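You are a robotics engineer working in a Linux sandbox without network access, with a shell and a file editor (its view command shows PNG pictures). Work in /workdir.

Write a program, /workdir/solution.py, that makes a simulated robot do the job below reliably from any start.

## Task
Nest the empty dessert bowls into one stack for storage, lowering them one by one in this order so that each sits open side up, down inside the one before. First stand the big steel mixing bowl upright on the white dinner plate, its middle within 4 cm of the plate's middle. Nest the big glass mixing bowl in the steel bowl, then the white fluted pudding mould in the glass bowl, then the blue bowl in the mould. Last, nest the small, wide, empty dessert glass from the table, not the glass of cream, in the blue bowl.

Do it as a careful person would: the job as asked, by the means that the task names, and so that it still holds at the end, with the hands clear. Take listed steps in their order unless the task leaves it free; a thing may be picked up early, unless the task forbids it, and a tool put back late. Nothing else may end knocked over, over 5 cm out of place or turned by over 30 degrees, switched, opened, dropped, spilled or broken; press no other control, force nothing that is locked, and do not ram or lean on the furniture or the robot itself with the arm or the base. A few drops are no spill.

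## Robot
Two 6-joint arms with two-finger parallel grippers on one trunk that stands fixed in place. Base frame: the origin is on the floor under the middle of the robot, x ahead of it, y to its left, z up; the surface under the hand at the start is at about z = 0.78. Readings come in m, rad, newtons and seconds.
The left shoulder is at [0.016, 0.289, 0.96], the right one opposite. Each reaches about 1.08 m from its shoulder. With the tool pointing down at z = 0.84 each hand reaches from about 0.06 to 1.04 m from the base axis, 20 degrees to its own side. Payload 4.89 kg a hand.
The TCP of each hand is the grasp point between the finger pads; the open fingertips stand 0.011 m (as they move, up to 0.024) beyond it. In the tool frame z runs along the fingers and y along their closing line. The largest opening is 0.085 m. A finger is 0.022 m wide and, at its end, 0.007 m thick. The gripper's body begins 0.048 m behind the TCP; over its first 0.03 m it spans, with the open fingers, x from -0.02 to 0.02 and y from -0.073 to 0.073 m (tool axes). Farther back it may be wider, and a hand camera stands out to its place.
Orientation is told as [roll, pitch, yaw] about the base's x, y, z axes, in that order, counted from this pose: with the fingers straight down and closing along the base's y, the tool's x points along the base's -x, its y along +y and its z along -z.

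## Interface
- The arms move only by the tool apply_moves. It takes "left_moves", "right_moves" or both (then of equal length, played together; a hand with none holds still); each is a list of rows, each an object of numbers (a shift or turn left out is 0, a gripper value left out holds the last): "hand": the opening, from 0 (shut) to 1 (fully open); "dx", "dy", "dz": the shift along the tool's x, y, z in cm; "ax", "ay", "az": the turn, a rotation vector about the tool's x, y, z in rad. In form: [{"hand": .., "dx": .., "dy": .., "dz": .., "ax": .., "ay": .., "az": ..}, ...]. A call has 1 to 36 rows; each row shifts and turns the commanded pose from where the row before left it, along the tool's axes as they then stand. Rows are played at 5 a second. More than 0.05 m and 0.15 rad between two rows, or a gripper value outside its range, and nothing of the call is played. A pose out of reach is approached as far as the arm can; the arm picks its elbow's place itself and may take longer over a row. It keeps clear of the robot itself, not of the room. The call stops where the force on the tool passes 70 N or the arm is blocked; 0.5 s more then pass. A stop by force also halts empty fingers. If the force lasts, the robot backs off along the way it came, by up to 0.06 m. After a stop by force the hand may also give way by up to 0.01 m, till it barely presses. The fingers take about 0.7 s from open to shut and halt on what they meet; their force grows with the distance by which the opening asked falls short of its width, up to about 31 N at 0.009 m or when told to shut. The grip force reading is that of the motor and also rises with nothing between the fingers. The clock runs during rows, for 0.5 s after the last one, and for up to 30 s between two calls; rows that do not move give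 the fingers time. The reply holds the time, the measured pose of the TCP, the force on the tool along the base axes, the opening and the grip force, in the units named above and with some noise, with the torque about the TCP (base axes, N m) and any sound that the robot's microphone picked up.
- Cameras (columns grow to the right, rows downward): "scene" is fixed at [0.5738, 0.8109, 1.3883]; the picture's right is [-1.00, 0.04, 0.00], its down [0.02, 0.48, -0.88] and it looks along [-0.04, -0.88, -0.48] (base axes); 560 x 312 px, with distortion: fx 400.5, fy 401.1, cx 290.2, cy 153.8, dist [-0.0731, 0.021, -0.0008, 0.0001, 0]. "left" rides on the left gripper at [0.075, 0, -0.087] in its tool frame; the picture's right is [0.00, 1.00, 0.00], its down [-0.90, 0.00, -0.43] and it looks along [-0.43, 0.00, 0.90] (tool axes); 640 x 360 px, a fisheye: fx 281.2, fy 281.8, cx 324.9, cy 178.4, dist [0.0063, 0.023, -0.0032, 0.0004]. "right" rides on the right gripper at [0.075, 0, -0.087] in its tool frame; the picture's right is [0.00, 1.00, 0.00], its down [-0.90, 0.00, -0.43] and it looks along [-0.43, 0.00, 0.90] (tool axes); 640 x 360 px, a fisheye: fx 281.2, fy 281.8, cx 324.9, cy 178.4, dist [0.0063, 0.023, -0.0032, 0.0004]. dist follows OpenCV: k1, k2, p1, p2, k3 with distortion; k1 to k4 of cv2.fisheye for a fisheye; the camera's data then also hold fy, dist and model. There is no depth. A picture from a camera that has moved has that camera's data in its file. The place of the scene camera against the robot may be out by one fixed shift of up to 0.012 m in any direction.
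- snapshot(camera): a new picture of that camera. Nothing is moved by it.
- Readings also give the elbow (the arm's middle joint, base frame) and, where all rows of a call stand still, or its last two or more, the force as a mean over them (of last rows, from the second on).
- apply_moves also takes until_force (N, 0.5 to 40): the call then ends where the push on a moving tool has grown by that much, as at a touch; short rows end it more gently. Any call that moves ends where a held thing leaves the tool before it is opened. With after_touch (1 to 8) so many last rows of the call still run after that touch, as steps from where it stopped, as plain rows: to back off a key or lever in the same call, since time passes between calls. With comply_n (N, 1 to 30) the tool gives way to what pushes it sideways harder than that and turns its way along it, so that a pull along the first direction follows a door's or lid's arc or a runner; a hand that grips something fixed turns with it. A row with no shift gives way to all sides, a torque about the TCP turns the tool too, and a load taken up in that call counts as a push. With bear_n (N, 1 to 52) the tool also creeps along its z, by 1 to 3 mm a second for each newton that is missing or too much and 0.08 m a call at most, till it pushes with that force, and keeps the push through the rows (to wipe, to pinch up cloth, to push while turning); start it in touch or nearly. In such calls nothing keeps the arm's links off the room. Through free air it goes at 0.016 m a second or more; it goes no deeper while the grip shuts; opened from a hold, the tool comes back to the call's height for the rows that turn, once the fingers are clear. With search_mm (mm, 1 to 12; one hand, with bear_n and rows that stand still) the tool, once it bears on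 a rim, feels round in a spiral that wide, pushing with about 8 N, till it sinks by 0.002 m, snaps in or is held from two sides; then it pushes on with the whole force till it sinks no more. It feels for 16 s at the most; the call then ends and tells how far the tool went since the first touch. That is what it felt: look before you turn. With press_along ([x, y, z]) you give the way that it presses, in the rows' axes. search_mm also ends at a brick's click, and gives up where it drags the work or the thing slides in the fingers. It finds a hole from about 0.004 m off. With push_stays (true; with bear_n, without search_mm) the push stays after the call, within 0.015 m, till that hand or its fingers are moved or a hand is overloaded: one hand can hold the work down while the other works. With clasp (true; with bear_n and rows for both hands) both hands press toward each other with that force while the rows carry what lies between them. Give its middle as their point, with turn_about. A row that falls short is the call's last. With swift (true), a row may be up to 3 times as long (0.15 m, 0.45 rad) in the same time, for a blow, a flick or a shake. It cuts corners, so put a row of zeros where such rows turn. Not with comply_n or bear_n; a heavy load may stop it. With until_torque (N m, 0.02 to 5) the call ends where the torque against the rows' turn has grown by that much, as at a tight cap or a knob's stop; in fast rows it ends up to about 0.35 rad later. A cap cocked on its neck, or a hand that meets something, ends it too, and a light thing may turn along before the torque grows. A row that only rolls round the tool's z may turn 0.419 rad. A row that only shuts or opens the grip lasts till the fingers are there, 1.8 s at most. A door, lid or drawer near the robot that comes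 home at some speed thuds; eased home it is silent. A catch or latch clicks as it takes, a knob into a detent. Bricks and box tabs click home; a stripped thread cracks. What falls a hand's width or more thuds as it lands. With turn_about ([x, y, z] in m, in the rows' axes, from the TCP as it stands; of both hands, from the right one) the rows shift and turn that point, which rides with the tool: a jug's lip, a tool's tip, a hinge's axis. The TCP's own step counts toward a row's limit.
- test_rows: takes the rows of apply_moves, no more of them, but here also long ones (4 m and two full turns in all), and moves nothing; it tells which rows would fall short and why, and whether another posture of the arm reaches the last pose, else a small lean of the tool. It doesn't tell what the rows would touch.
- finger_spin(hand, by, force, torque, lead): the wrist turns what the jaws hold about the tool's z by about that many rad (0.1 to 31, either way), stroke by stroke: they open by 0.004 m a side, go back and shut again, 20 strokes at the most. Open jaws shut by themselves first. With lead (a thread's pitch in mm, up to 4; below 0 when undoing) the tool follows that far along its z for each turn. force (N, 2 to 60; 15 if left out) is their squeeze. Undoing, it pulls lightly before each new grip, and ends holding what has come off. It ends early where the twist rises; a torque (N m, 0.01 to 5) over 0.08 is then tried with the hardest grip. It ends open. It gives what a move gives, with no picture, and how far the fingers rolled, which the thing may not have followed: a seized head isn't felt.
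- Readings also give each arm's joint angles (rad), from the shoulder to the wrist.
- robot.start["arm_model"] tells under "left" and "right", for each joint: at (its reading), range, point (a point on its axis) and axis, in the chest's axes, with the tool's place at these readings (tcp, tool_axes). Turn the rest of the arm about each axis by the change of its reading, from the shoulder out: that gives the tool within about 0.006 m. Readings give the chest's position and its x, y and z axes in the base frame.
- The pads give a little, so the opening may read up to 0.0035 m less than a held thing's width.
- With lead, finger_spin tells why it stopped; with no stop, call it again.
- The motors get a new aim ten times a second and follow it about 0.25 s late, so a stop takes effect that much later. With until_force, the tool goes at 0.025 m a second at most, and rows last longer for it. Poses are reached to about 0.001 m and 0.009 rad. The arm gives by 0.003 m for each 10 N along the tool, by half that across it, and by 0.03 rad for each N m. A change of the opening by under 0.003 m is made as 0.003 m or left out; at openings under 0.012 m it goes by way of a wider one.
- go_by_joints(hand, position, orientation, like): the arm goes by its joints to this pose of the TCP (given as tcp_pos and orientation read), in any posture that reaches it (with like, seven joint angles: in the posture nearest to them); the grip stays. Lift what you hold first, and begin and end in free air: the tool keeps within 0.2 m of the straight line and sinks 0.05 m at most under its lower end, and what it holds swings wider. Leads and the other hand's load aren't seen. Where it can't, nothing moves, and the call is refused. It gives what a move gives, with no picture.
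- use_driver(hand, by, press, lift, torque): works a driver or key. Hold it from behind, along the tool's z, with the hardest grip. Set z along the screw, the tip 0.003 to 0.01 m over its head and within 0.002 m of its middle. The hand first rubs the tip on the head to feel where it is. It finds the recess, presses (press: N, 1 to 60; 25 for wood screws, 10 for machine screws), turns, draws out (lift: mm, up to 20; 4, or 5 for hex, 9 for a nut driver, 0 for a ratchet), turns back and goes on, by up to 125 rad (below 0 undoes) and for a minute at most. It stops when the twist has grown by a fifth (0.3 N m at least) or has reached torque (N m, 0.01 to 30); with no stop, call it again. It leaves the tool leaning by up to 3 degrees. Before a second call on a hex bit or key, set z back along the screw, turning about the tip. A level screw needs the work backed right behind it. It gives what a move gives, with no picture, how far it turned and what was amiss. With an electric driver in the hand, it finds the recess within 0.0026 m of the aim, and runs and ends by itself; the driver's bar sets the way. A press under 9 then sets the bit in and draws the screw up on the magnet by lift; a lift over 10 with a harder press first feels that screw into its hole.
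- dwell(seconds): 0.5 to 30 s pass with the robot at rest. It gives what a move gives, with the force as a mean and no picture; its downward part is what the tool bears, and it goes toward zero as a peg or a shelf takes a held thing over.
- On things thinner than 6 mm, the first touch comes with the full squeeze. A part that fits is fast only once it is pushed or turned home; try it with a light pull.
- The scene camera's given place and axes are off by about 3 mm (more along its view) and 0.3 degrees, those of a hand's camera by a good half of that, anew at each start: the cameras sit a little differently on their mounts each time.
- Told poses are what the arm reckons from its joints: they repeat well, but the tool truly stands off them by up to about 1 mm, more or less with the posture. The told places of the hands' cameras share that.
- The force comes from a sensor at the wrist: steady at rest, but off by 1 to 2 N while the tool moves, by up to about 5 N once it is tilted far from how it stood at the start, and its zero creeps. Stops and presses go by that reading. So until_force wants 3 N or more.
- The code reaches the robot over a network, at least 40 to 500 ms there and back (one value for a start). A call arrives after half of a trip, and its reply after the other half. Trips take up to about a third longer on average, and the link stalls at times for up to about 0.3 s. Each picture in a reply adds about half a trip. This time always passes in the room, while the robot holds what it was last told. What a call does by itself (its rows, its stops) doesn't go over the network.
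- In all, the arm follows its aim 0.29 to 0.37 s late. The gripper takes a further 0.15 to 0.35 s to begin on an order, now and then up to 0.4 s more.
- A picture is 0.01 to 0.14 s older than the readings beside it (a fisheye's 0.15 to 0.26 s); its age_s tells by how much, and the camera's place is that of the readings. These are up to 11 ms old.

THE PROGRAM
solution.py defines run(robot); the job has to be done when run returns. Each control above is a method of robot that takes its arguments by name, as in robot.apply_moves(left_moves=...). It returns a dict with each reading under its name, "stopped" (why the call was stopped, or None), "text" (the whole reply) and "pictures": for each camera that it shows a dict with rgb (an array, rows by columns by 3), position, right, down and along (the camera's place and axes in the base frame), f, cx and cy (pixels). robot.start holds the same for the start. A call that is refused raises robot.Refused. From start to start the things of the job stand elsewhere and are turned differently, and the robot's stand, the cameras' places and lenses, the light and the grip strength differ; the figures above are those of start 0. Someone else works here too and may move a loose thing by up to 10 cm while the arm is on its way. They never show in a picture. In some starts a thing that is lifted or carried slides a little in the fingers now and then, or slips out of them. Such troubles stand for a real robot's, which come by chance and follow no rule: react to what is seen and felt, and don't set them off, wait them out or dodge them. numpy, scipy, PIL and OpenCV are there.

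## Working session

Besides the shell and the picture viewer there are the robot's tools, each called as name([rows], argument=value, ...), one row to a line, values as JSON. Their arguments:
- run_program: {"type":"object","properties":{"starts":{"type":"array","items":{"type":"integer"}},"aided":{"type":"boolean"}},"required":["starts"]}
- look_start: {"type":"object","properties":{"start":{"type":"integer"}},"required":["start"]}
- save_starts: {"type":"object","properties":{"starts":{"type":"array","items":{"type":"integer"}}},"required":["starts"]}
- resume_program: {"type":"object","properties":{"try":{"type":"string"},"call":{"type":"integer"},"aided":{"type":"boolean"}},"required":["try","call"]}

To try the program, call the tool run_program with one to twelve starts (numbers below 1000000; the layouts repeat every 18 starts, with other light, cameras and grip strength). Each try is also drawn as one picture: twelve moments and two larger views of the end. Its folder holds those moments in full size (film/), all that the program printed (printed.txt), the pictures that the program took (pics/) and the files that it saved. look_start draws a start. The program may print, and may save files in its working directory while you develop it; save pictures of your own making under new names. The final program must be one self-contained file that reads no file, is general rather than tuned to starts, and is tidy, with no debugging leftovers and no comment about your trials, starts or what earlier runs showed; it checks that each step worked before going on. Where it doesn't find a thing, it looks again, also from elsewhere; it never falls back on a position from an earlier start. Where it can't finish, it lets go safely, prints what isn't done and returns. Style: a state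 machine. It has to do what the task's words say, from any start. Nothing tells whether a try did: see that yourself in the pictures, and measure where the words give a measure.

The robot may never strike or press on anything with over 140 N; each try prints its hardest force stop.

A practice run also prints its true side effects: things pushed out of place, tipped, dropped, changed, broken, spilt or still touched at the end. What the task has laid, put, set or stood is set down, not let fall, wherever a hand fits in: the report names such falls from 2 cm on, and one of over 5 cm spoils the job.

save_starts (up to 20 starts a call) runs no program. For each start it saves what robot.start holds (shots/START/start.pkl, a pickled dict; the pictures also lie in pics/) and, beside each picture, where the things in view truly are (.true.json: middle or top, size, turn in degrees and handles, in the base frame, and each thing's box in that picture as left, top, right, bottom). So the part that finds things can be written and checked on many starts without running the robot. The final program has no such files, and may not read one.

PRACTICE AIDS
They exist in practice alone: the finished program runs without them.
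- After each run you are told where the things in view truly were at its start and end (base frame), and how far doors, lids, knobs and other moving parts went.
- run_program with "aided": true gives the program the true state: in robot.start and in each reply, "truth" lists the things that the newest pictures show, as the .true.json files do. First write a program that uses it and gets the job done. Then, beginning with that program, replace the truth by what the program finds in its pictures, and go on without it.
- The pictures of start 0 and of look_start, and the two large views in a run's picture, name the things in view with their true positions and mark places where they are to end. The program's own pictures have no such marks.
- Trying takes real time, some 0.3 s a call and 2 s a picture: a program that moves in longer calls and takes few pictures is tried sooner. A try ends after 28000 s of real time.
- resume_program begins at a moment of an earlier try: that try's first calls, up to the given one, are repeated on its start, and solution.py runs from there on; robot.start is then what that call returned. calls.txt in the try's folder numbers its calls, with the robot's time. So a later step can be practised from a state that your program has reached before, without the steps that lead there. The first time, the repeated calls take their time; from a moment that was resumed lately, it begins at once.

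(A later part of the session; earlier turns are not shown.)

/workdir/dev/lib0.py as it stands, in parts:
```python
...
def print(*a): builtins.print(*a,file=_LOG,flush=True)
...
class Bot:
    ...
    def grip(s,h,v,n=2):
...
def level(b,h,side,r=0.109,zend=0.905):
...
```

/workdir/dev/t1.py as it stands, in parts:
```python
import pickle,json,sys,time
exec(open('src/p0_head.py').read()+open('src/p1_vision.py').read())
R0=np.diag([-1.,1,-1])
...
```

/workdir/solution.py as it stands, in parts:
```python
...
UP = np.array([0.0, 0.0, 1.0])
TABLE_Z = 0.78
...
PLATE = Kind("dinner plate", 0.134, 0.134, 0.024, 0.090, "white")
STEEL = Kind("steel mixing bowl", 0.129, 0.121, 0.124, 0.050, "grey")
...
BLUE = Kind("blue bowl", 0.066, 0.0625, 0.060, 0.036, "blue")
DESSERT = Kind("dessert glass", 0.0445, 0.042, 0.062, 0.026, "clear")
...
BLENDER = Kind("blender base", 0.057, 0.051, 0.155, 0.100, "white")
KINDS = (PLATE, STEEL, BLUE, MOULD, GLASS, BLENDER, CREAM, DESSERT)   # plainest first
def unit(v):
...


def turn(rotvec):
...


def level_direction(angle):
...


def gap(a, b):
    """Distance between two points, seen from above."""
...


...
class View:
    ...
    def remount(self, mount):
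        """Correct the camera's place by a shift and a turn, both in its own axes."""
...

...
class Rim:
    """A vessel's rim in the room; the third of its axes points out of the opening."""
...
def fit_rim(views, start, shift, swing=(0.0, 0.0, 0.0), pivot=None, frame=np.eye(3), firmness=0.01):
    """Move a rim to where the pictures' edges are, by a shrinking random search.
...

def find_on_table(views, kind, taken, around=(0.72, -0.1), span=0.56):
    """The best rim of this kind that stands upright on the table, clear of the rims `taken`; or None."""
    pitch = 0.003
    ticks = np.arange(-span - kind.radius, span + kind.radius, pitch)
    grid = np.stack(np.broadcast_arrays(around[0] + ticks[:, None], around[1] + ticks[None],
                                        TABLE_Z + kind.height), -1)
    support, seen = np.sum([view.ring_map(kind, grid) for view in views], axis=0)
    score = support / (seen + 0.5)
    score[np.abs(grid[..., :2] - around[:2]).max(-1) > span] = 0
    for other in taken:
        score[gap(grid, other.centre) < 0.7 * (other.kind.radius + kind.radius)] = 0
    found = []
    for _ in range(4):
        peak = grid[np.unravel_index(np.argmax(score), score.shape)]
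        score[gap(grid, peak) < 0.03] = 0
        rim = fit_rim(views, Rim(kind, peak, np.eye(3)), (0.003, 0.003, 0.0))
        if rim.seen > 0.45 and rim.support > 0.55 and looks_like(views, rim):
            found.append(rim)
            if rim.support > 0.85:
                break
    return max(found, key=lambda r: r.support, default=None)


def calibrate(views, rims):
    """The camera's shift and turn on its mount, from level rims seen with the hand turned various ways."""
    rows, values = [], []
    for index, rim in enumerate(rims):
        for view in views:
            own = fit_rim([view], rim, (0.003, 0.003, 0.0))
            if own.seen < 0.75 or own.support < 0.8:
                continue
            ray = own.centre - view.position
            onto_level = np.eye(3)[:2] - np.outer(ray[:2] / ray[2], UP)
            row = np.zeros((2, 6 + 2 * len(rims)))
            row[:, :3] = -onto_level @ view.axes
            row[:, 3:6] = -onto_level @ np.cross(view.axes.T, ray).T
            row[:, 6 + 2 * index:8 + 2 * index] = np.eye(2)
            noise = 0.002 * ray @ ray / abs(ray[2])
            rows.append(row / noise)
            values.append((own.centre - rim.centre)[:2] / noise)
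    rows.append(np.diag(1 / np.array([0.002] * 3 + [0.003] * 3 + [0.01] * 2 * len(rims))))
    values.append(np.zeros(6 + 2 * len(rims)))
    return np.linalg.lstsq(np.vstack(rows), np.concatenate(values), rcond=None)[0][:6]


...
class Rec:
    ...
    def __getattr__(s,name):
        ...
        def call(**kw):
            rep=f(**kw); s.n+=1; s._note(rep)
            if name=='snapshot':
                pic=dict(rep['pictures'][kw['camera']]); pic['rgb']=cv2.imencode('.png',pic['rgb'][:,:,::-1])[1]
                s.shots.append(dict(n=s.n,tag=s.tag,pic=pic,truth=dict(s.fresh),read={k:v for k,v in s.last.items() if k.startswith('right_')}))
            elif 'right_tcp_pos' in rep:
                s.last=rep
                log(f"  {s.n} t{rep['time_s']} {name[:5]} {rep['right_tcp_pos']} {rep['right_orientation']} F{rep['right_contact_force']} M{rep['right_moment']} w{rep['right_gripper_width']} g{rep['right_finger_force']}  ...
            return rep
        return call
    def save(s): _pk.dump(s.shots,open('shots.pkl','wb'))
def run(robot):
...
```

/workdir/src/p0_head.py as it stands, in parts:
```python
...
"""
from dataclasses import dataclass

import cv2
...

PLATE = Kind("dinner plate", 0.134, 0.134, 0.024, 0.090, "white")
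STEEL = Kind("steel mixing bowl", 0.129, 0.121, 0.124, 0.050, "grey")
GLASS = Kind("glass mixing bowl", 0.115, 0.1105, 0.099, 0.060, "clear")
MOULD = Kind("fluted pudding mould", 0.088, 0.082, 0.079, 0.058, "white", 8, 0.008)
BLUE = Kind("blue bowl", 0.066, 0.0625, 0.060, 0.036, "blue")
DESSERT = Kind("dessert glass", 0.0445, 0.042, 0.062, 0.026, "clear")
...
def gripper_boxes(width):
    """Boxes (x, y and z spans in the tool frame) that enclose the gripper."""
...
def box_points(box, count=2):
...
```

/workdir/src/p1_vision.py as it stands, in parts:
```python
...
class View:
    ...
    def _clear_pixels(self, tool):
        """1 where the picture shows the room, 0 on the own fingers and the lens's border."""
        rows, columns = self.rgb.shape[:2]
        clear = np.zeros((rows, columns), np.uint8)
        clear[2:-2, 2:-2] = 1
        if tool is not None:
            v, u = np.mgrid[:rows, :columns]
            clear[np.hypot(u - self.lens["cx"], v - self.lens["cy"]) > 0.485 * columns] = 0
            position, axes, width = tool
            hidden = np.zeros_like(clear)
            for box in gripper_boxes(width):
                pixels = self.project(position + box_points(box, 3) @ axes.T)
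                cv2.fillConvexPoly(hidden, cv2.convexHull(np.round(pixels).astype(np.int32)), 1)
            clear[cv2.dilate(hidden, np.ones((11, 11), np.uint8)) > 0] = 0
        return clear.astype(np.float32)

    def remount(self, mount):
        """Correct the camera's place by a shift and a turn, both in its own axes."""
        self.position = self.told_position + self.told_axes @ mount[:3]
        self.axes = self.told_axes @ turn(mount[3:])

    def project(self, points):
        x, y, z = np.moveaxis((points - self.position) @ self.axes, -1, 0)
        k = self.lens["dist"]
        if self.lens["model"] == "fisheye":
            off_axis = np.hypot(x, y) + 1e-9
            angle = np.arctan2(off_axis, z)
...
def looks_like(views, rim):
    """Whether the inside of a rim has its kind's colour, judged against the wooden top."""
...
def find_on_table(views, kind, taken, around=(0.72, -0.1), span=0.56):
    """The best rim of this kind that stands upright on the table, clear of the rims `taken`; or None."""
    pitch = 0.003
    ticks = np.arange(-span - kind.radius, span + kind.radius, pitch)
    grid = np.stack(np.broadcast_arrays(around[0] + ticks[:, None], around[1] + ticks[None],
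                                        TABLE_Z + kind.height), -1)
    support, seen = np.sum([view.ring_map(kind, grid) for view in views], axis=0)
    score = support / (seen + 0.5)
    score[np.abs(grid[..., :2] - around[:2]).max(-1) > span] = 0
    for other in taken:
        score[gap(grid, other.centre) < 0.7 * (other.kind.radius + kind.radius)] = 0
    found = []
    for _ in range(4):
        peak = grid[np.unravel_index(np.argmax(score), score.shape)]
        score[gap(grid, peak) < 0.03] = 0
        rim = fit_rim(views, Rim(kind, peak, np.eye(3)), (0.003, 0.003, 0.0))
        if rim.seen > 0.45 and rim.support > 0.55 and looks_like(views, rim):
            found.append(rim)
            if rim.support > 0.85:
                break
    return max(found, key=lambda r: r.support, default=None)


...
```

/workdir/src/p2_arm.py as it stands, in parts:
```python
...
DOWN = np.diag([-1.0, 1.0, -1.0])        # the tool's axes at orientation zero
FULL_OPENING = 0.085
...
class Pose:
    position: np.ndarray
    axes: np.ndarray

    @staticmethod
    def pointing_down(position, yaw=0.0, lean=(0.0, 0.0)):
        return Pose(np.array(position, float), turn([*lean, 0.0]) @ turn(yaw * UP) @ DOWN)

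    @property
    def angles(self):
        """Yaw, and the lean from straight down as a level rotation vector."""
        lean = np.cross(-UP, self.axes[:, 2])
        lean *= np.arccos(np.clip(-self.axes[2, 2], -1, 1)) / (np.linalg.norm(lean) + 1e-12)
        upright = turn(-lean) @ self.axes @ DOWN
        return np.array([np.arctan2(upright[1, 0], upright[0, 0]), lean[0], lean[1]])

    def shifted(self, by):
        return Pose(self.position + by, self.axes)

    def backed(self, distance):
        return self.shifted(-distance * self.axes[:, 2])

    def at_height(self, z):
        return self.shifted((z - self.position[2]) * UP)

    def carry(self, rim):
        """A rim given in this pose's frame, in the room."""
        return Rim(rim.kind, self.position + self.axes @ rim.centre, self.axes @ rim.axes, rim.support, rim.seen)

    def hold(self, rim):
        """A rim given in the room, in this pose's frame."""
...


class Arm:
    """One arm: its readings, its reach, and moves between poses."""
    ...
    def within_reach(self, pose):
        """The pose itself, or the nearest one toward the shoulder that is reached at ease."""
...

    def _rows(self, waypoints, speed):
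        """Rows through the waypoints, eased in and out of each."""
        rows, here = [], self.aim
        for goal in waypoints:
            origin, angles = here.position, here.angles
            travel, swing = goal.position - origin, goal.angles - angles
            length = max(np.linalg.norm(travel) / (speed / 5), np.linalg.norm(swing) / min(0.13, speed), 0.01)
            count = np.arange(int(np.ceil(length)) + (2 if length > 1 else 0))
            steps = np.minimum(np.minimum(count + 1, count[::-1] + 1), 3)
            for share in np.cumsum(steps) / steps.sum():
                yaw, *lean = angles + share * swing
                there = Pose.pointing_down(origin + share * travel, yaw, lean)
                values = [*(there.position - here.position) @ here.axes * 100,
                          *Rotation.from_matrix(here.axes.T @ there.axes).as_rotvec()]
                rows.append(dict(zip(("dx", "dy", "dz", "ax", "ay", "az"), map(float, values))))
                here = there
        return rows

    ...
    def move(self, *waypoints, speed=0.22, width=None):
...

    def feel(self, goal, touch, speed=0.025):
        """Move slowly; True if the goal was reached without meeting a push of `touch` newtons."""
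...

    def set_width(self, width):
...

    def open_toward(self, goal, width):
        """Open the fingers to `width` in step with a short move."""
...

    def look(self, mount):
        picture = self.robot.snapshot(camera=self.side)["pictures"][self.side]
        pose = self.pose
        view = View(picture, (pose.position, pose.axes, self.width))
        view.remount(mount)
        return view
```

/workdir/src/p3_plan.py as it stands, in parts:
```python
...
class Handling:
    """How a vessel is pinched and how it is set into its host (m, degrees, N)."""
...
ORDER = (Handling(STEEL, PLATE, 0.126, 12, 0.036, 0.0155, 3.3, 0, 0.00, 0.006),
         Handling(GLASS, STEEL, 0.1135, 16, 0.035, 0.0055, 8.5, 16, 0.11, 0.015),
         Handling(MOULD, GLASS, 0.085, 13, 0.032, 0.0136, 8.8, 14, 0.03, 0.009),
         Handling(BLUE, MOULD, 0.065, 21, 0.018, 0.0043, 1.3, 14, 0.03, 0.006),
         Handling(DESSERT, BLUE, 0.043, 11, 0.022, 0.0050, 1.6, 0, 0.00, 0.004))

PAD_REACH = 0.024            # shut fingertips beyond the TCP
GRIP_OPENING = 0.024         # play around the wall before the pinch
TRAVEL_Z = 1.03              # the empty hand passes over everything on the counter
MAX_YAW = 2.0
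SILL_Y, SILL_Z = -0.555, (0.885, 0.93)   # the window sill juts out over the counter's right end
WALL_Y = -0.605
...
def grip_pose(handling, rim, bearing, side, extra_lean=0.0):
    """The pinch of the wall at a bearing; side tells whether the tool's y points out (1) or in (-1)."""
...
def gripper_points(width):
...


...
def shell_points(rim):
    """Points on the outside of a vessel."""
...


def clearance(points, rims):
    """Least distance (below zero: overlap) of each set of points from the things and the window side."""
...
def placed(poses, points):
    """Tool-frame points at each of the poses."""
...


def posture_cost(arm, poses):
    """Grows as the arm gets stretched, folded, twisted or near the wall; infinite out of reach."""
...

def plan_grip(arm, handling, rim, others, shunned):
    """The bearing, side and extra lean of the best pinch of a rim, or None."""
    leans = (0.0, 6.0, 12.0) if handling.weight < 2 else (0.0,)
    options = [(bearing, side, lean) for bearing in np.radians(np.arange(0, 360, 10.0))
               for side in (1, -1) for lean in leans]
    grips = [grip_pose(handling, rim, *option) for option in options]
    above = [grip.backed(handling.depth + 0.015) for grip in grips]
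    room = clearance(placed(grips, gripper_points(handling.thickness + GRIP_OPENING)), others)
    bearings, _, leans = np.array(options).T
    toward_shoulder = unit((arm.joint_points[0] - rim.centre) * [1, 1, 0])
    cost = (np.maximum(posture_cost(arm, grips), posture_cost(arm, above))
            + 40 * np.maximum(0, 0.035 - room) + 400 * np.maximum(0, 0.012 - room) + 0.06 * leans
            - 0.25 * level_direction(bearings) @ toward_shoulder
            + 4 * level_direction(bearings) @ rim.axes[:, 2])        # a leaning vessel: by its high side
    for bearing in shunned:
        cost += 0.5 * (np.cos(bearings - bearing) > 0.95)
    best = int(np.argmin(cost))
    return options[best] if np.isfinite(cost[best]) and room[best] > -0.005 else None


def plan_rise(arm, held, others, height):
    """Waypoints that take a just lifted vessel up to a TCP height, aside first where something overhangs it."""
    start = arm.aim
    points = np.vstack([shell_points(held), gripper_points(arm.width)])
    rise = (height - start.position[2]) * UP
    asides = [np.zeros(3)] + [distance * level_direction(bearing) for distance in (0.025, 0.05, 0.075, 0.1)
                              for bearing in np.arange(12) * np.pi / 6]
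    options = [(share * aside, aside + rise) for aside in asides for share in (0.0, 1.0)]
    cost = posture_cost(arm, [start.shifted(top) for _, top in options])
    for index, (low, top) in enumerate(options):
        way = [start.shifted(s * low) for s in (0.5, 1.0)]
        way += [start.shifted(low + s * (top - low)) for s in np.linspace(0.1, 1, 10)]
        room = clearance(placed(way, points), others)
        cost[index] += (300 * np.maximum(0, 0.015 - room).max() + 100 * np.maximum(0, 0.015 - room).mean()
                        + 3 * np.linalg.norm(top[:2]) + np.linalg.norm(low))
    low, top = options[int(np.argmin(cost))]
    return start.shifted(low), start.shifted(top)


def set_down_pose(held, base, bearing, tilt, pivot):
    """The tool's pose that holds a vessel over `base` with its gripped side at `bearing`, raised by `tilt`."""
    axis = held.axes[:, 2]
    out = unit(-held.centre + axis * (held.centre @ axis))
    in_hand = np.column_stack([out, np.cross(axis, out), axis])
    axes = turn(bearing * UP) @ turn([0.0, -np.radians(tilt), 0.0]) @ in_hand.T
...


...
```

View /tmp/s_t7.png

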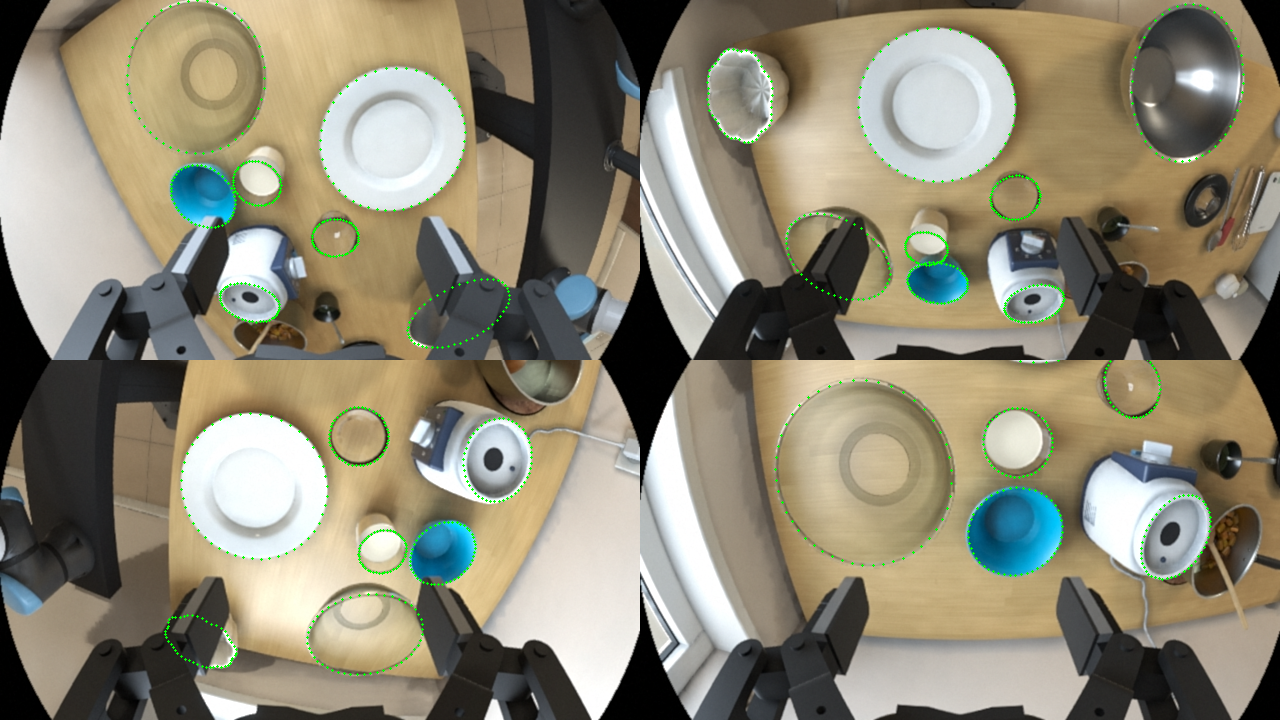

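```bash
cd /workdir && python - <<'E'
s=open('src/p0_head.py').read()
s=s.replace('from dataclasses import dataclass\n','from collections import Counter\nfrom dataclasses import dataclass, replace\nfrom enum import Enum, auto\n')
s=s.replace('"dinner plate", 0.134, 0.134, 0.024','"dinner plate", 0.1345, 0.1345, 0.025')
s=s.replace('0.115, 0.1105, 0.099','0.115, 0.1105, 0.100')
s=s.replace('0.088, 0.082, 0.079','0.0885, 0.0825, 0.080')
s=s.replace('0.066, 0.0625, 0.060','0.066, 0.0625, 0.061')
open('src/p0_head.py','w').write(s)

s=open('src/p1_vision.py').read()
s=s.replace('''            position, axes, width = tool
            hidden = np.zeros_like(clear)
            for box in gripper_boxes(width):
                pixels = self.project(position + box_points(box, 3) @ axes.T)
                cv2.fillConvexPoly(hidden, cv2.convexHull(np.round(pixels).astype(np.int32)), 1)
            clear[cv2.dilate(hidden, np.ones((11, 11), np.uint8)) > 0] = 0
        return clear.astype(np.float32)
''','''            position, axes, width = tool
            clear[self._covered([position + box_points(box, 3) @ axes.T for box in gripper_boxes(width)])] = 0
        return clear.astype(np.float32)

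    def _covered(self, bodies):
        """The pixels that convex bodies, each given by points on it, cover."""
        covered = np.zeros(self.rgb.shape[:2], np.uint8)
        for points in bodies:
            pixels = np.clip(np.round(self.project(points)), -3000, 3000).astype(np.int32)
            cv2.fillConvexPoly(covered, cv2.convexHull(pixels), 1)
        return cv2.dilate(covered, np.ones((11, 11), np.uint8)) > 0

    def without(self, points):
        """This view with a convex body blanked out, for seeking what lies behind it."""
        view, shown = copy(self), ~self._covered([points])[..., None]
        view.fine, view.coarse = self.fine * shown, self.coarse * shown
        return view
''')
s=s.replace('''    @property
    def base(self):
        return self.centre - self.kind.height * self.axes[:, 2]
''','''    @property
    def base(self):
        return self.centre - self.kind.height * self.axes[:, 2]

    @property
    def middle(self):
        return (self.centre + self.base) / 2

    def sure(self, least_seen=0.3):
        return self.seen > least_seen and self.support > 0.65
''')
s=s.replace("if rim.seen > 0.45 and rim.support > 0.55 and looks_like(views, rim):","if rim.sure(0.45) and looks_like(views, rim):")
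open('src/p1_vision.py','w').write(s)
s=open('src/p0_head.py').read()
s=s.replace('from collections import Counter\n','from collections import Counter\nfrom copy import copy\n')
open('src/p0_head.py','w').write(s)

s=open('src/p2_arm.py').read()
s=s.replace('''    def _rows(self, waypoints, speed):
''','''    @staticmethod
    def _row(here, there):
        values = [*(there.position - here.position) @ here.axes * 100,
                  *Rotation.from_matrix(here.axes.T @ there.axes).as_rotvec()]
        return dict(zip(("dx", "dy", "dz", "ax", "ay", "az"), map(float, values)))

    def can_follow(self, waypoints):
        """Ask the robot whether the arm gets through these poses, clear of its own body."""
        rows = [self._row(here, there) for here, there in zip([self.aim, *waypoints], waypoints)]
        return "fall short" not in self.robot.test_rows(**{f"{self.side}_moves": rows})["text"]

    def _rows(self, waypoints, speed):
''')
s=s.replace('''            origin, angles = here.position, here.angles
            travel, swing = goal.position - origin, goal.angles - angles
            length = max(np.linalg.norm(travel) / (speed / 5), np.linalg.norm(swing) / min(0.13, speed), 0.01)
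            count = np.arange(int(np.ceil(length)) + (2 if length > 1 else 0))
            steps = np.minimum(np.minimum(count + 1, count[::-1] + 1), 3)
            for share in np.cumsum(steps) / steps.sum():
                yaw, *lean = angles + share * swing
                there = Pose.pointing_down(origin + share * travel, yaw, lean)
                values = [*(there.position - here.position) @ here.axes * 100,
                          *Rotation.from_matrix(here.axes.T @ there.axes).as_rotvec()]
                rows.append(dict(zip(("dx", "dy", "dz", "ax", "ay", "az"), map(float, values))))
                here = there
''','''            length = max(np.linalg.norm(goal.position - here.position) / (speed / 5),
                         np.linalg.norm(goal.angles - here.angles) / min(0.13, speed), 0.01)
            count = np.arange(int(np.ceil(length)) + (2 if length > 1 else 0))
            steps = np.minimum(np.minimum(count + 1, count[::-1] + 1), 3)
            for there in here.toward(goal, np.cumsum(steps) / steps.sum()):
                rows.append(self._row(here, there))
                here = there
''')
s=s.replace('''    def carry(self, rim):''','''    def toward(self, goal, shares):
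        """Poses on the way to a goal; yaw and lean change apart, so that what is held stays level."""
        start, swing = self.angles, goal.angles - self.angles
        return [Pose.pointing_down(self.position + share * (goal.position - self.position),
                                   start[0] + share * swing[0], start[1:] + share * swing[1:]) for share in shares]

    def carry(self, rim):''')
open('src/p2_arm.py','w').write(s)
E
python - <<'E'
import numpy as np
from scipy.spatial.transform import Rotation as R
# does yaw+lean interpolation keep a held bowl level? lean 16 deg, yaw change 90 deg
def P(yaw,lean): return R.from_rotvec([*lean,0])*R.from_rotvec([0,0,yaw])
for d in (30,60,90,150):
    a=np.radians(16); l0=np.array([a,0]); l1=a*np.array([np.cos(np.radians(d)),np.sin(np.radians(d))])
    up=P(0,l0).inv().apply([0,0,1]); m=P(np.radians(d/2),(l0+l1)/2).apply(up); print(d,np.degrees(np.arccos(m[2])))
E
```

```text
30 0.5451867793740269
60 2.143593539448442
90 4.686291501015056
150 11.858895278359656
```

```bash
cd /workdir && python - <<'E'
s=open('src/p2_arm.py').read()
s=s.replace("turn([*lean, 0.0]) @ turn(yaw * UP) @ DOWN)","turn(yaw * UP) @ turn([*lean, 0.0]) @ DOWN)")
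s=s.replace('''"""Yaw, and the lean from straight down as a level rotation vector."""''','''"""Yaw, and the lean from straight down as a level rotation vector that turns with the yaw."""''')
s=s.replace('''        return np.array([np.arctan2(upright[1, 0], upright[0, 0]), lean[0], lean[1]])
''','''        return np.array([np.arctan2(upright[1, 0], upright[0, 0]), *(lean @ upright)[:2]])
''')
s=s.replace('''    def shifted(self, by):
        return Pose(self.position + by, self.axes)

    def backed(self, distance):
        return self.shifted(-distance * self.axes[:, 2])
''','''    def shifted(self, by):
        return Pose(self.position + by, self.axes)

    def backed(self, distance):
        return self.shifted(-distance * self.axes[:, 2])

    def backed_to(self, z):
        """Drawn back along the fingers up to a height."""
        return self.backed(max(0.0, (self.position[2] - z) / self.axes[2, 2]))
''')
open('src/p2_arm.py','w').write(s)

s=open('src/p3_plan.py').read()
s=s.replace("Handling(DESSERT, BLUE, 0.043, 11, 0.022, 0.0050, 1.6, 0, 0.00, 0.004)","Handling(DESSERT, BLUE, 0.043, 11, 0.021, 0.0050, 1.6, 5, 0.00, 0.004)")
old=s[s.index('def plan_grip'):]
new='''def plan_grip(arm, handling, rim, others, shunned):
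    """The bearing, side and extra lean of the best pinch of a rim, or None."""
    leans = (0.0, 6.0, 12.0) if handling.weight < 2 else (0.0,)
    options = [(bearing, side, lean) for bearing in np.radians(np.arange(0, 360, 10.0))
               for side in (1, -1) for lean in leans]
    grips = [grip_pose(handling, rim, *option) for option in options]
    above = [grip.backed_to(TRAVEL_Z) for grip in grips]
    hand = gripper_points(handling.thickness + GRIP_OPENING)
    room = np.min([clearance(placed([grip.backed(d) for grip in grips], hand), others)
                   for d in (0.0, 0.03, 0.06)], axis=0)
    bearings, _, leans = np.array(options).T
    toward_shoulder = unit((arm.joint_points[0] - rim.centre) * [1, 1, 0])
    cost = (np.maximum(posture_cost(arm, grips), posture_cost(arm, above))
            + 40 * np.maximum(0, 0.035 - room) + 400 * np.maximum(0, 0.012 - room) + 0.06 * leans
            - 0.25 * level_direction(bearings) @ toward_shoulder
            + 4 * level_direction(bearings) @ rim.axes[:, 2])        # a leaning vessel: by its high side
    for bearing in shunned:
        cost += 0.5 * (np.cos(bearings - bearing) > 0.95)
    cost[room < -0.005] = np.inf
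    for index in cheapest(cost):
        if arm.can_follow([above[index], grips[index]]):
            return options[index]
    return None


def plan_aside(arm, held, others):
    """The level shift that frees a pinched vessel of anything that overhangs or crowds its way up."""
    start = arm.aim
    points = np.vstack([shell_points(held), gripper_points(arm.width)])
    asides = [np.zeros(3)] + [distance * level_direction(bearing) for distance in (0.025, 0.05, 0.075, 0.1)
                              for bearing in np.arange(12) * np.pi / 6]
    cost = posture_cost(arm, [start.shifted(aside + 0.1 * UP) for aside in asides])
    for index, aside in enumerate(asides):
        way = [start.shifted(share * aside + TRIAL_LIFT * UP) for share in (0.5, 1.0)]
        way += [start.shifted(aside + rise * UP) for rise in np.linspace(0, 0.16, 9)]
        tight = np.maximum(0, 0.012 - clearance(placed(way, points), others))
        cost[index] += 300 * tight.max() + 100 * tight.mean() + 20 * np.linalg.norm(aside)
    return asides[int(np.argmin(cost))]


def holding_pose(held, base, bearing, tilt=0.0, pivot=0.0):
    """The tool's pose that holds a vessel over `base` with its gripped side at `bearing`, raised by `tilt`."""
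    axis = held.axes[:, 2]
    out = unit(-held.centre + axis * (held.centre @ axis))
    in_hand = np.column_stack([out, np.cross(axis, out), axis])
    axes = turn(bearing * UP) @ turn([0.0, -np.radians(tilt), 0.0]) @ in_hand.T
    return Pose(base + pivot * UP - axes @ (held.base + pivot * axis), axes)


def gripped_bearing(pose, held):
    out = -pose.axes @ held.centre
    return float(np.arctan2(out[1], out[0]))


def plan_carry(arm, handling, held, base, others):
    """The bearing to set a held vessel down at `base` with, and the lowest clear way there; or None."""
    start = arm.aim
    bearings = gripped_bearing(start, held) + np.radians(np.arange(-120, 121, 10.0))
    goals = [holding_pose(held, base, bearing, handling.tilt, handling.pivot) for bearing in bearings]
    cost = posture_cost(arm, goals) + 0.2 * np.abs([goal.angles[0] - start.angles[0] for goal in goals])
    points = np.vstack([shell_points(held), gripper_points(arm.width)])
    for index in cheapest(cost):
        goal = goals[index]
        for height in np.arange(max(start.position[2], goal.position[2] + 0.04), 1.2, 0.01):
            first, last = arm.within_reach(start.at_height(height)), goal.at_height(height)
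            if clearance(placed(first.toward(last, np.linspace(0.1, 1, 19)), points), others).min() > CARRY_ROOM:
                break
        if arm.can_follow([first, *first.toward(last, (0.5, 1.0)), goal]):
            return bearings[index], (first, last)
    return None


def viewpoint(target, yaw, height, sideways=0.0):
    """The upright tool pose from which the hand camera, `height` above a target, has it in clear view."""
    offset = (0.075 - 0.3 * height) * level_direction(yaw) + sideways * level_direction(yaw + np.pi / 2)
    return Pose.pointing_down(target + offset + (height - 0.087) * UP, yaw)
'''
s=s.replace(old,new)
s=s.replace('''def plan_grip(''','''def cheapest(cost, count=10):
    return [index for index in np.argsort(cost)[:count] if np.isfinite(cost[index])]


def plan_grip(''',1)
s=s.replace('''MAX_YAW = 2.0
''','''TRIAL_LIFT = 0.025           # the grip is checked at this height before the vessel travels
CARRY_ROOM = 0.03
MAX_YAW = 2.0
''')
open('src/p3_plan.py','w').write(s)
E
cat > src/p4_job.py <<'E'


# ---------------------------------------------------------------- the state machine

PARKING = (0.36, 0.42, 1.18)             # of the left hand, which has no part in the job
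SURVEY_SPOTS = (((0.62, -0.28, 1.18), 1.3), ((0.50, -0.12, 1.18), 0.0),
                ((0.63, -0.08, 1.18), -1.3), ((0.80, -0.25, 1.10), 0.0))
SEARCH_SPOTS = (((0.88, -0.12, 1.08), 0.0), ((0.62, 0.10, 1.15), 0.5), ((0.45, 0.08, 1.15), 0.9),
                ((0.42, -0.15, 1.15), 0.0), ((0.48, -0.40, 1.15), -0.3), ((0.78, -0.40, 1.12), -0.3))
MOST_VISITS = 6                          # to one state, for one vessel
LEVEL_TILT, PASSABLE_TILT = 6.0, 15.0    # degrees
PLATE_OFFSET = 0.025                     # of the steel bowl's middle; the task allows 0.04


class State(Enum):
    SURVEY = auto()
    FIND = auto()
    APPROACH = auto()
    PINCH = auto()
    LIFT = auto()
    PUT_BACK = auto()
    CARRY = auto()
    LOWER = auto()
    RELEASE = auto()
    INSPECT = auto()
    LEVEL = auto()
    RECOVER = auto()
    GIVE_UP = auto()
    DONE = auto()


class Job:
    """Each state is a method of the same name that returns the next state."""

    def __init__(self, robot):
        self.robot = robot
        self.arm = Arm(robot, "right")
        self.mount = np.zeros(6)
        self.places = {}             # kind -> its rim as last seen
        self.nested = 0              # how many vessels of ORDER are in the stack
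        self.visits = Counter()
        self.shunned = []            # bearings at which a pinch of this vessel failed
        self.grip = None             # bearing, side and extra lean of the planned pinch
        self.held = None             # the held vessel's rim in the tool's frame
        self.first_hold = None       # the same, and the opening, right after the pinch
        self.home = None             # a free spot for it on the table
        self.bearing = None          # of its gripped side over the stack
        self.trouble = ""

    def run(self):
        state = State.SURVEY
        while state is not State.DONE:
            self.visits[state] += 1
            if self.visits[state] > MOST_VISITS:
                state = self.fail(f"the step {state.name} did not succeed in {MOST_VISITS} tries")
            try:
                state = getattr(self, state.name.lower())()
            except self.robot.Refused as refusal:
                state = State.DONE if state is State.GIVE_UP else self.fail(f"a call was refused: {refusal}")
        if self.nested < len(ORDER):
            left = ", ".join(handling.kind.name for handling in ORDER[self.nested:])
            print(f"Not done: {self.trouble}. Not in the stack: {left}.")
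        else:
            print("Done: all five vessels are nested on the plate.")

    def fail(self, trouble):
        self.trouble = trouble
        return State.GIVE_UP

    # ---- what is known

    @property
    def handling(self):
        return ORDER[self.nested]

    @property
    def stack(self):
        return [PLATE] + [handling.kind for handling in ORDER[:self.nested]]

    @property
    def others(self):
        return [rim for kind, rim in self.places.items() if kind != self.handling.kind]

    @property
    def seat(self):
        """Where the foot of the vessel in turn comes to rest."""
        height = TABLE_Z + sum(handling.seat for handling in ORDER[:self.nested + 1])
        return np.array([*self.places[self.handling.host].middle[:2], height])

    # ---- looking

    def look(self):
        return self.arm.look(self.mount)

    def look_from(self, pose, width=None):
        self.travel(self.arm.within_reach(pose), width)
        return self.look()

    def travel(self, goal, width=None):
        """Take the empty hand to a pose by way of the free space over the things."""
        here = self.arm.aim
        if here.position[2] < TRAVEL_Z - 0.005:
            self.arm.move(self.arm.within_reach(here.backed_to(TRAVEL_Z)))
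        over = goal.backed_to(TRAVEL_Z)
        return self.arm.move(*([goal] if goal.position[2] >= TRAVEL_Z else [over, goal]), width=width)

    def note(self, views, kind, **region):
        """Seek a thing on the table in these views and note its place; True if it was found."""
        taken = [rim for other, rim in self.places.items() if other != kind]
        rim = find_on_table(views, kind, taken, **region)
        if rim:
            self.places[kind] = rim
        return rim is not None

    def locate(self, kind):
        """Look for a thing from above its last place, then from all over the counter."""
        if kind in self.places:
            last = self.places[kind].centre
            yaw = float(np.arctan2(*(last - self.arm.joint_points[0])[1::-1]))
            view = self.look_from(viewpoint(last, yaw, 0.3), FULL_OPENING)
            if self.note([view], kind, around=last, span=0.15):
                self.watch_neighbours(view, kind)
                return True
            del self.places[kind]
        for spot in SEARCH_SPOTS:
            if self.note([self.look_from(Pose.pointing_down(*spot), FULL_OPENING)], kind):
                return self.locate(kind)
        return False

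    def watch_neighbours(self, view, target):
        """Follow any other loose thing in this view that is no longer where it was."""
        for kind, rim in list(self.places.items()):
            if kind != target and kind not in self.stack:
                again = fit_rim([view], rim, (0.004, 0.004, 0.0))
                if again.seen > 0.6 and not again.sure():
                    self.note([view], kind, around=rim.centre, span=0.12)

    def follow_stack(self, views, span=0.004):
        """Refit the stack's outermost rim and move the whole stack with it; True if it was there."""
        kind = STEEL if self.nested else PLATE
        last = self.places[kind]
        rim = fit_rim(views, last, (span, span, 0.0))
        if not rim.sure(0.12):
            return False
        for member in self.stack[bool(self.nested):]:
            self.places[member] = replace(self.places[member],
                                          centre=self.places[member].centre + rim.centre - last.centre)
        return True

    def check_hold(self):
        """Measure how the vessel hangs. Gives the view past it, or None if the fingers are empty."""
        if self.arm.width < 0.0015:
            self.held = None
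            return None
        view, pose = self.look(), self.arm.pose
        rim = fit_rim([view], pose.carry(self.held), (0.003, 0.0015, 0.004), (0.07, 0.07, 0.04),
                      pivot=pose.position + 0.012 * pose.axes[:, 2], frame=pose.axes)
        if rim.sure(0.2):
            self.held = pose.hold(rim)
        self.hold_seen = rim.sure(0.2)
        return view if rim.kind.colour == "clear" else view.without(shell_points(pose.carry(self.held)))

    def hold_is_firm(self):
        """The wall is still deep between the pads and the vessel has not swung."""
        first, width = self.first_hold
        swing = np.degrees(np.arccos(np.clip(first.axes[:, 2] @ self.held.axes[:, 2], -1, 1)))
        depth = PAD_REACH - rim_at_fingers(self.held)[2]
        return (self.hold_seen and swing < 12 and depth > 0.7 * self.handling.depth
                and abs(self.arm.width - width) < 0.004)

    def let_go(self):
        """Open by moving the inner finger alone, and draw the fingers out."""
        arm = self.arm
        inward = np.sign(self.held.centre[1]) * arm.aim.axes[:, 1]
        arm.open_toward(arm.aim.shifted(0.009 * inward), arm.width + 0.022)
        self.held = None
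        arm.move(arm.aim.backed(self.handling.depth + 0.012), speed=0.05)

    # ---- states

    def survey(self):
        Arm(self.robot, "left").move(Pose.pointing_down(PARKING))
        views = [self.look_from(Pose.pointing_down(*spot), FULL_OPENING) for spot in SURVEY_SPOTS]
        for kind in KINDS:
            self.note(views, kind)
        self.mount = calibrate(views, [rim for kind, rim in self.places.items() if kind != BLENDER])
        for view in views:
            view.remount(self.mount)
        self.places = {kind: fit_rim(views, rim, (0.003, 0.003, 0.0)) for kind, rim in self.places.items()}
        for kind in KINDS:
            if kind not in self.places and not self.locate(kind) and kind == PLATE:
                return self.fail("the plate was not found")
        return State.FIND

    def find(self):
        kind = self.handling.kind
        if not self.locate(kind):
            return self.fail(f"the {kind.name} was not found standing on the counter")
        self.grip = plan_grip(self.arm, self.handling, self.places[kind], self.others, self.shunned)
        return State.APPROACH if self.grip else self.fail(f"the hand cannot get at the {kind.name}")

    def approach(self):
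        handling = self.handling
        above = grip_pose(handling, self.places[handling.kind], *self.grip).backed(handling.depth + 0.02)
        if not self.travel(above, handling.thickness + GRIP_OPENING):
            self.shunned.append(self.grip[0])
            return State.FIND
        rim = fit_rim([self.look()], self.places[handling.kind], (0.003, 0.003, 0.0))
        if not rim.sure():
            return State.FIND
        self.places[handling.kind] = rim
        return State.PINCH

    def pinch(self):
        arm, handling = self.arm, self.handling
        goal = grip_pose(handling, self.places[handling.kind], *self.grip)
        above = goal.backed(handling.depth + 0.01)
        arm.move(above, speed=0.05)
        if arm.feel(goal, 4.0):
            arm.set_width(0.0)
            if abs(arm.width - handling.thickness) < 0.6 * handling.thickness:
                self.held = arm.pose.hold(self.places[handling.kind])
                self.first_hold = self.held, arm.width
                return State.LIFT
            arm.set_width(handling.thickness + GRIP_OPENING)
        self.shunned.append(self.grip[0])
        arm.move(above, speed=0.05)
        return State.FIND

    def lift(self):
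        arm = self.arm
        aside = plan_aside(arm, self.held, self.others)
        self.home = self.places[self.handling.kind].base + aside
        unloaded, raised = arm.upward_force, arm.aim.shifted(TRIAL_LIFT * UP)
        arrived = arm.move(raised, raised.shifted(aside), speed=0.06)
        if self.check_hold() is None:
            return State.RECOVER
        borne = unloaded - arm.upward_force
        if arrived and self.hold_is_firm() and borne > 0.75 * self.handling.weight - 1.5:
            return State.CARRY
        return State.PUT_BACK

    def put_back(self):
        arm = self.arm
        bearing = gripped_bearing(arm.aim, self.held)
        options = [holding_pose(self.held, self.home, bearing, tilt) for tilt in range(0, 45, 5)]
        goal = next((pose for pose in options if pose.axes[2, 2] < -np.cos(np.radians(35))), options[-1])
        arm.move(goal.at_height(max(arm.aim.position[2], goal.position[2] + 0.02)), speed=0.1)
        arm.move(goal.shifted(0.02 * UP), speed=0.1)
        arm.feel(goal.shifted(-0.01 * UP), 3.0 + 0.25 * self.handling.weight)
        self.places[self.handling.kind] = arm.pose.carry(self.held)
        self.let_go()
        return State.FIND

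    def carry(self):
        plan = plan_carry(self.arm, self.handling, self.held, self.seat, self.others)
        if plan is None:
            self.shunned.append(self.grip[0])
            return State.PUT_BACK
        self.bearing, (over_home, over_stack) = plan
        arrived = self.arm.move(over_home, speed=0.15)
        if self.check_hold() is None:
            return State.RECOVER
        if not (arrived and self.hold_is_firm()):
            return State.PUT_BACK
        self.arm.move(over_stack, speed=0.18)
        return State.LOWER

    def lower(self):
        arm, handling = self.arm, self.handling
        for clear in (None, 0.03):
            view = self.check_hold()
            if view is None:
                return State.RECOVER
            self.follow_stack([view])
            goal = holding_pose(self.held, self.seat, self.bearing, handling.tilt, handling.pivot)
            if clear is None:
                arm.move(goal.at_height(max(arm.aim.position[2], goal.position[2] + 0.03)),
                         goal.shifted(0.03 * UP), speed=0.1)
        arm.move(goal.shifted(0.03 * UP), speed=0.05)
        arm.feel(goal.shifted(-0.015 * UP), 3.0 + 0.25 * handling.weight)
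        if arm.pose.position[2] > goal.position[2] + 0.012:
            arm.move(goal.shifted(0.06 * UP), speed=0.06)
            return State.LOWER
        return State.RELEASE

    def release(self):
        self.places[self.handling.kind] = self.arm.pose.carry(self.held)
        self.let_go()
        return State.INSPECT

    def inspect(self):
        handling = self.handling
        kind, seat = handling.kind, self.seat
        top = np.array([*seat[:2], TABLE_Z + STEEL.height])
        views = [self.look_from(viewpoint(top, 0.0, 0.25, sideways), FULL_OPENING) for sideways in (0.17, -0.17)]
        self.follow_stack(views)
        seat = self.seat
        starts = (self.places[kind], Rim(kind, seat + kind.height * UP, np.eye(3)))
        rim = max((fit_rim(views, start, (0.005, 0.005, 0.002), (0.07, 0.07, 0.0),
                           pivot=seat + handling.pivot * UP) for start in starts), key=lambda r: r.support)
        if not rim.sure():
            return State.RECOVER
        self.places[kind] = rim
        if rim.tilt > LEVEL_TILT and self.visits[State.LEVEL] < 3:
            return State.LEVEL
        if rim.tilt > PASSABLE_TILT:
            return self.fail(f"the {kind.name} sits askew")
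        if kind == STEEL and gap(rim.middle, seat) > PLATE_OFFSET:
            return State.FIND
        self.nested += 1
        self.visits.clear()
        self.shunned.clear()
        return State.FIND if self.nested < len(ORDER) else State.DONE

    def level(self):
        """Press the high side of a leaning vessel's rim down with shut fingers."""
        arm, handling = self.arm, self.handling
        rim = self.places[handling.kind]
        out = -unit(rim.axes[:, 2] * [1, 1, 0])
        high = rim.centre + handling.wall * unit(out - rim.axes[:, 2] * (out @ rim.axes[:, 2]))
        level = self.seat + (rim.kind.height + 0.003) * UP + (handling.wall - 0.0045) * out
        yaw = np.arctan(-out[0] / (out[1] + 1e-9))
        start, end = (Pose.pointing_down(tip + PAD_REACH * UP, yaw) for tip in (high, level))
        self.travel(start.shifted(0.012 * UP), 0.0)
        arm.feel(end, 12.0, speed=0.012)
        arm.move(arm.aim.shifted(0.02 * UP), speed=0.05)
        return State.INSPECT

    def recover(self):
        self.held = None
        self.arm.move(self.arm.aim.backed(0.03), speed=0.05, width=self.handling.thickness + GRIP_OPENING)
        return State.FIND

    def give_up(self):
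        if self.held is not None:
            self.arm.move(self.arm.aim.at_height(1.1), speed=0.1)
            self.put_back()
        self.travel(self.arm.within_reach(self.arm.aim.backed_to(1.15)))
        return State.DONE


def run(robot):
    Job(robot).run()
E
python - <<'E'
s=open('/workdir/src/p3_plan.py').read()
s=s.replace('''def gripped_bearing(''','''def rim_at_fingers(held):
    """The point of a held rim that lies between the fingers, in the tool's frame."""
    axis = held.axes[:, 2]
    return held.centre + held.kind.radius * unit(-held.centre + axis * (held.centre @ axis))


def gripped_bearing(''')
s=s.replace('''    axis = held.axes[:, 2]
    out = unit(-held.centre + axis * (held.centre @ axis))
    in_hand''','''    axis, out = held.axes[:, 2], unit(rim_at_fingers(held) - held.centre)
    in_hand''')
open('/workdir/src/p3_plan.py','w').write(s)
E
cat > dev/hooks.py <<'E'


# ---- development hooks
import pickle as _pk, time as _tm, traceback as _tb
_LOG=open('log.txt','w')
def log(*a): print(*a,file=_LOG,flush=True)
def _f(v,n=1,k=1000): return '['+' '.join(f'{x*k:.{n}f}' for x in v)+']'
class Rec:
    def __init__(s,robot):
        s._r=robot; s.start=robot.start; s.Refused=robot.Refused; s.truth={}; s.n=0; s.shots=[]; s._note(robot.start); s.tag=''; s.last=robot.start; s.job=None
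    def _note(s,rep):
        s.fresh={}
        for t in rep.get('truth') or []:
            if 'centre' in t: s.truth[t['name']]=t; s.fresh[t['name']]=t
    def __getattr__(s,name):
        f=getattr(s._r,name)
        def call(**kw):
            rep=f(**kw); s.n+=1
            if name=='snapshot':
                s._note(rep)
                pic=dict(rep['pictures'][kw['camera']]); pic['rgb']=cv2.imencode('.png',pic['rgb'][:,:,::-1])[1]
                j=s.job; tup=lambda r:r and (r.kind.name,r.centre,r.axes)
                s.shots.append(dict(n=s.n,tag=s.tag,pic=pic,truth=dict(s.fresh),read={k:v for k,v in s.last.items() if k.startswith('right_')},mount=j.mount,held=tup(j.held),places=[tup(r) for r in j.places.values()]))
            elif name=='test_rows':
                if 'fall short' in rep['text']: log('  test',rep['text'][:200])
            elif 'right_tcp_pos' in rep:
                s.last=rep
                log(f"  {s.n} t{rep['time_s']} {_f(rep['right_tcp_pos'],0)} {_f(rep['right_orientation'],0,57.3)} F{rep['right_contact_force']} w{rep['right_gripper_width']*1000:.1f} g{rep['right_finger_force']:.0f} {(rep['stopped'] or '').replace('stopped in row','row').replace('the force on the tool changed','TOUCH')[:75]}".replace(', ',' '),*[l[:120] for l in rep['text'].split('\n') if 'sound' in l or 'heard' in l or 'short' in l])
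            return rep
        return call
    def save(s): _pk.dump(s.shots,open('shots.pkl','wb'))
_REC=[None]; _DEPTH=[0]
def _say(what,r):
    t=_REC[0].fresh.get(r.kind.name)
    log(f"    {what} #{len(_REC[0].shots)-1} {r.kind.name[:7]} {_f(r.centre,0)} tilt {r.tilt:.1f} sup {r.support:.2f} seen {r.seen:.2f}"+(f" | err {_f(r.middle-t['centre'])} true tilt {t['tilt']}" if t else ''))
def _wrap(name,quiet=False):
    f=globals()[name]
    def g(*a,**k):
        _DEPTH[0]+=1; t0=_tm.process_time()
        try: r=f(*a,**k)
        finally: _DEPTH[0]-=1
        if not _DEPTH[0] and not _REC[0].tag.startswith('SURVEY'):
            if isinstance(r,Rim):
                if not(_REC[0].tag.startswith('FIND') and name=='fit_rim' and (r.seen<0.6 or r.sure())): _say(name[:4],r)
            elif name.startswith('plan') or name.startswith('find'): log('    '+name,(np.round(r[0]*57.3),_f(r[1][0].position,0),_f(r[1][-1].position,0)) if name=='plan_carry' and r else r,f'{_tm.process_time()-t0:.1f}s')
        return r
    globals()[name]=g
for _n in ('fit_rim','find_on_table','calibrate','plan_grip','plan_aside','plan_carry'): _wrap(_n)
def _state(name):
    f=getattr(Job,name)
    def g(self):
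        _REC[0].tag=f'{name.upper()} {self.handling.kind.name[:7]}'; log('==',_REC[0].tag); return f(self)
    setattr(Job,name,g)
for _s in State:
    if _s is not State.DONE: _state(_s.name.lower())
_firm=Job.hold_is_firm
def _firm2(self):
    r=_firm(self); log(f"    firm {r} swing {np.degrees(np.arccos(min(1,self.first_hold[0].axes[:,2]@self.held.axes[:,2]))):.1f} at {_f(rim_at_fingers(self.held))}"); return r
Job.hold_is_firm=_firm2
def run(robot):
    r=_REC[0]=Rec(robot); r.job=Job(r)
    try: r.job.run()
    except Exception: log(_tb.format_exc()); print('CRASH',_tb.format_exc()[-300:])
    finally: r.save()
E
cat > dev/build.sh <<'E'
#!/bin/bash
cd /workdir
if [ "$1" = final ]; then cat src/p*.py > solution.py; else cat src/p*.py dev/hooks.py > solution.py; fi
(cd /tmp && PYTHONPATH=/workdir python -B -c "import solution") && python -m pyflakes solution.py 2>/dev/null | grep -v redefinition
E
chmod +x dev/build.sh; dev/build.sh; wc -l solution.py
```

```text
1116 solution.pyTraceback (most recent call last):
  File "<string>", line 1, in <module>
    import solution
  File "/workdir/solution.py", line 14, in <module>
    import cv2
ModuleNotFoundError: No module named 'cv2'
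```

run_program(starts=[0], aided=true)

```text
start 0: the program ran to its end; ended at 492 s after 227 calls; force stops 0; side effects: none; picture: runs/010_start0/film.png
truly, at the start (base frame, m): steel mixing bowl middle [0.5, 0.19, 0.842], turned -90.0 degrees; dinner plate middle [0.52, -0.12, 0.792], turned -90.0 degrees; glass mixing bowl middle [0.865, -0.415, 0.83], turned -166.0 degrees; steel bowl top [0.5, 0.19, 0.784], turned -90.0 degrees; fluted pudding mould middle [0.614, -0.403, 0.82], turned 174.0 degrees; glass bowl top [0.865, -0.415, 0.786], turned -166.0 degrees; blue bowl middle [0.962, -0.165, 0.811], turned -27.0 degrees; mould top [0.614, -0.403, 0.785], turned 174.0 degrees; dessert glass middle [0.67, 0.02, 0.811], turned -90.0 degrees; blender speed dial middle [0.757, 0.059, 0.857], turned to 0.0 degrees (shut 0.0, open 135.0); pulse button middle [0.763, 0.054, 0.818], slid to -0.0 (shut 0.0, open 0.003); teaspoon middle [0.742, 0.274, 0.834], turned -75.0 degrees; small black cup middle [0.748, 0.245, 0.808], turned -90.0 degrees; blender base middle [0.845, 0.059, 0.857], turned -90.0 degrees
truly, at the end (base frame, m): steel mixing bowl middle [0.515, -0.114, 0.849], turned -76.0 degrees; dinner plate middle [0.52, -0.12, 0.792], turned -90.0 degrees; glass mixing bowl middle [0.514, -0.114, 0.851], turned -171.0 degrees; steel bowl top [0.515, -0.114, 0.79], turned -76.0 degrees; fluted pudding mould middle [0.512, -0.114, 0.85], turned 172.0 degrees; glass bowl top [0.511, -0.115, 0.806], turned -171.0 degrees; blue bowl middle [0.515, -0.113, 0.845], turned -17.0 degrees; mould top [0.509, -0.115, 0.815], turned 172.0 degrees; dessert glass middle [0.52, -0.119, 0.85], turned -84.0 degrees; blue bowl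 top [0.512, -0.114, 0.819], turned -17.0 degrees; drinking glass middle [0.758, -0.14, 0.826], turned -90.0 degrees
truly, parts that move: blender speed dial turns from 0 (shut) to 135 (open) degrees: 0 at the start, 0 to 0 on the way, 0 at the end; pulse button slides from 0 (shut) to 3 (open) mm: -0 at the start, -0 to -0 on the way, -0 at the end; jug safety pin slides from 0 (shut) to 5 (open) mm: -0 at the start, -0 to -0 on the way, -0 at the end
Done: all five vessels are nested on the plate.
```

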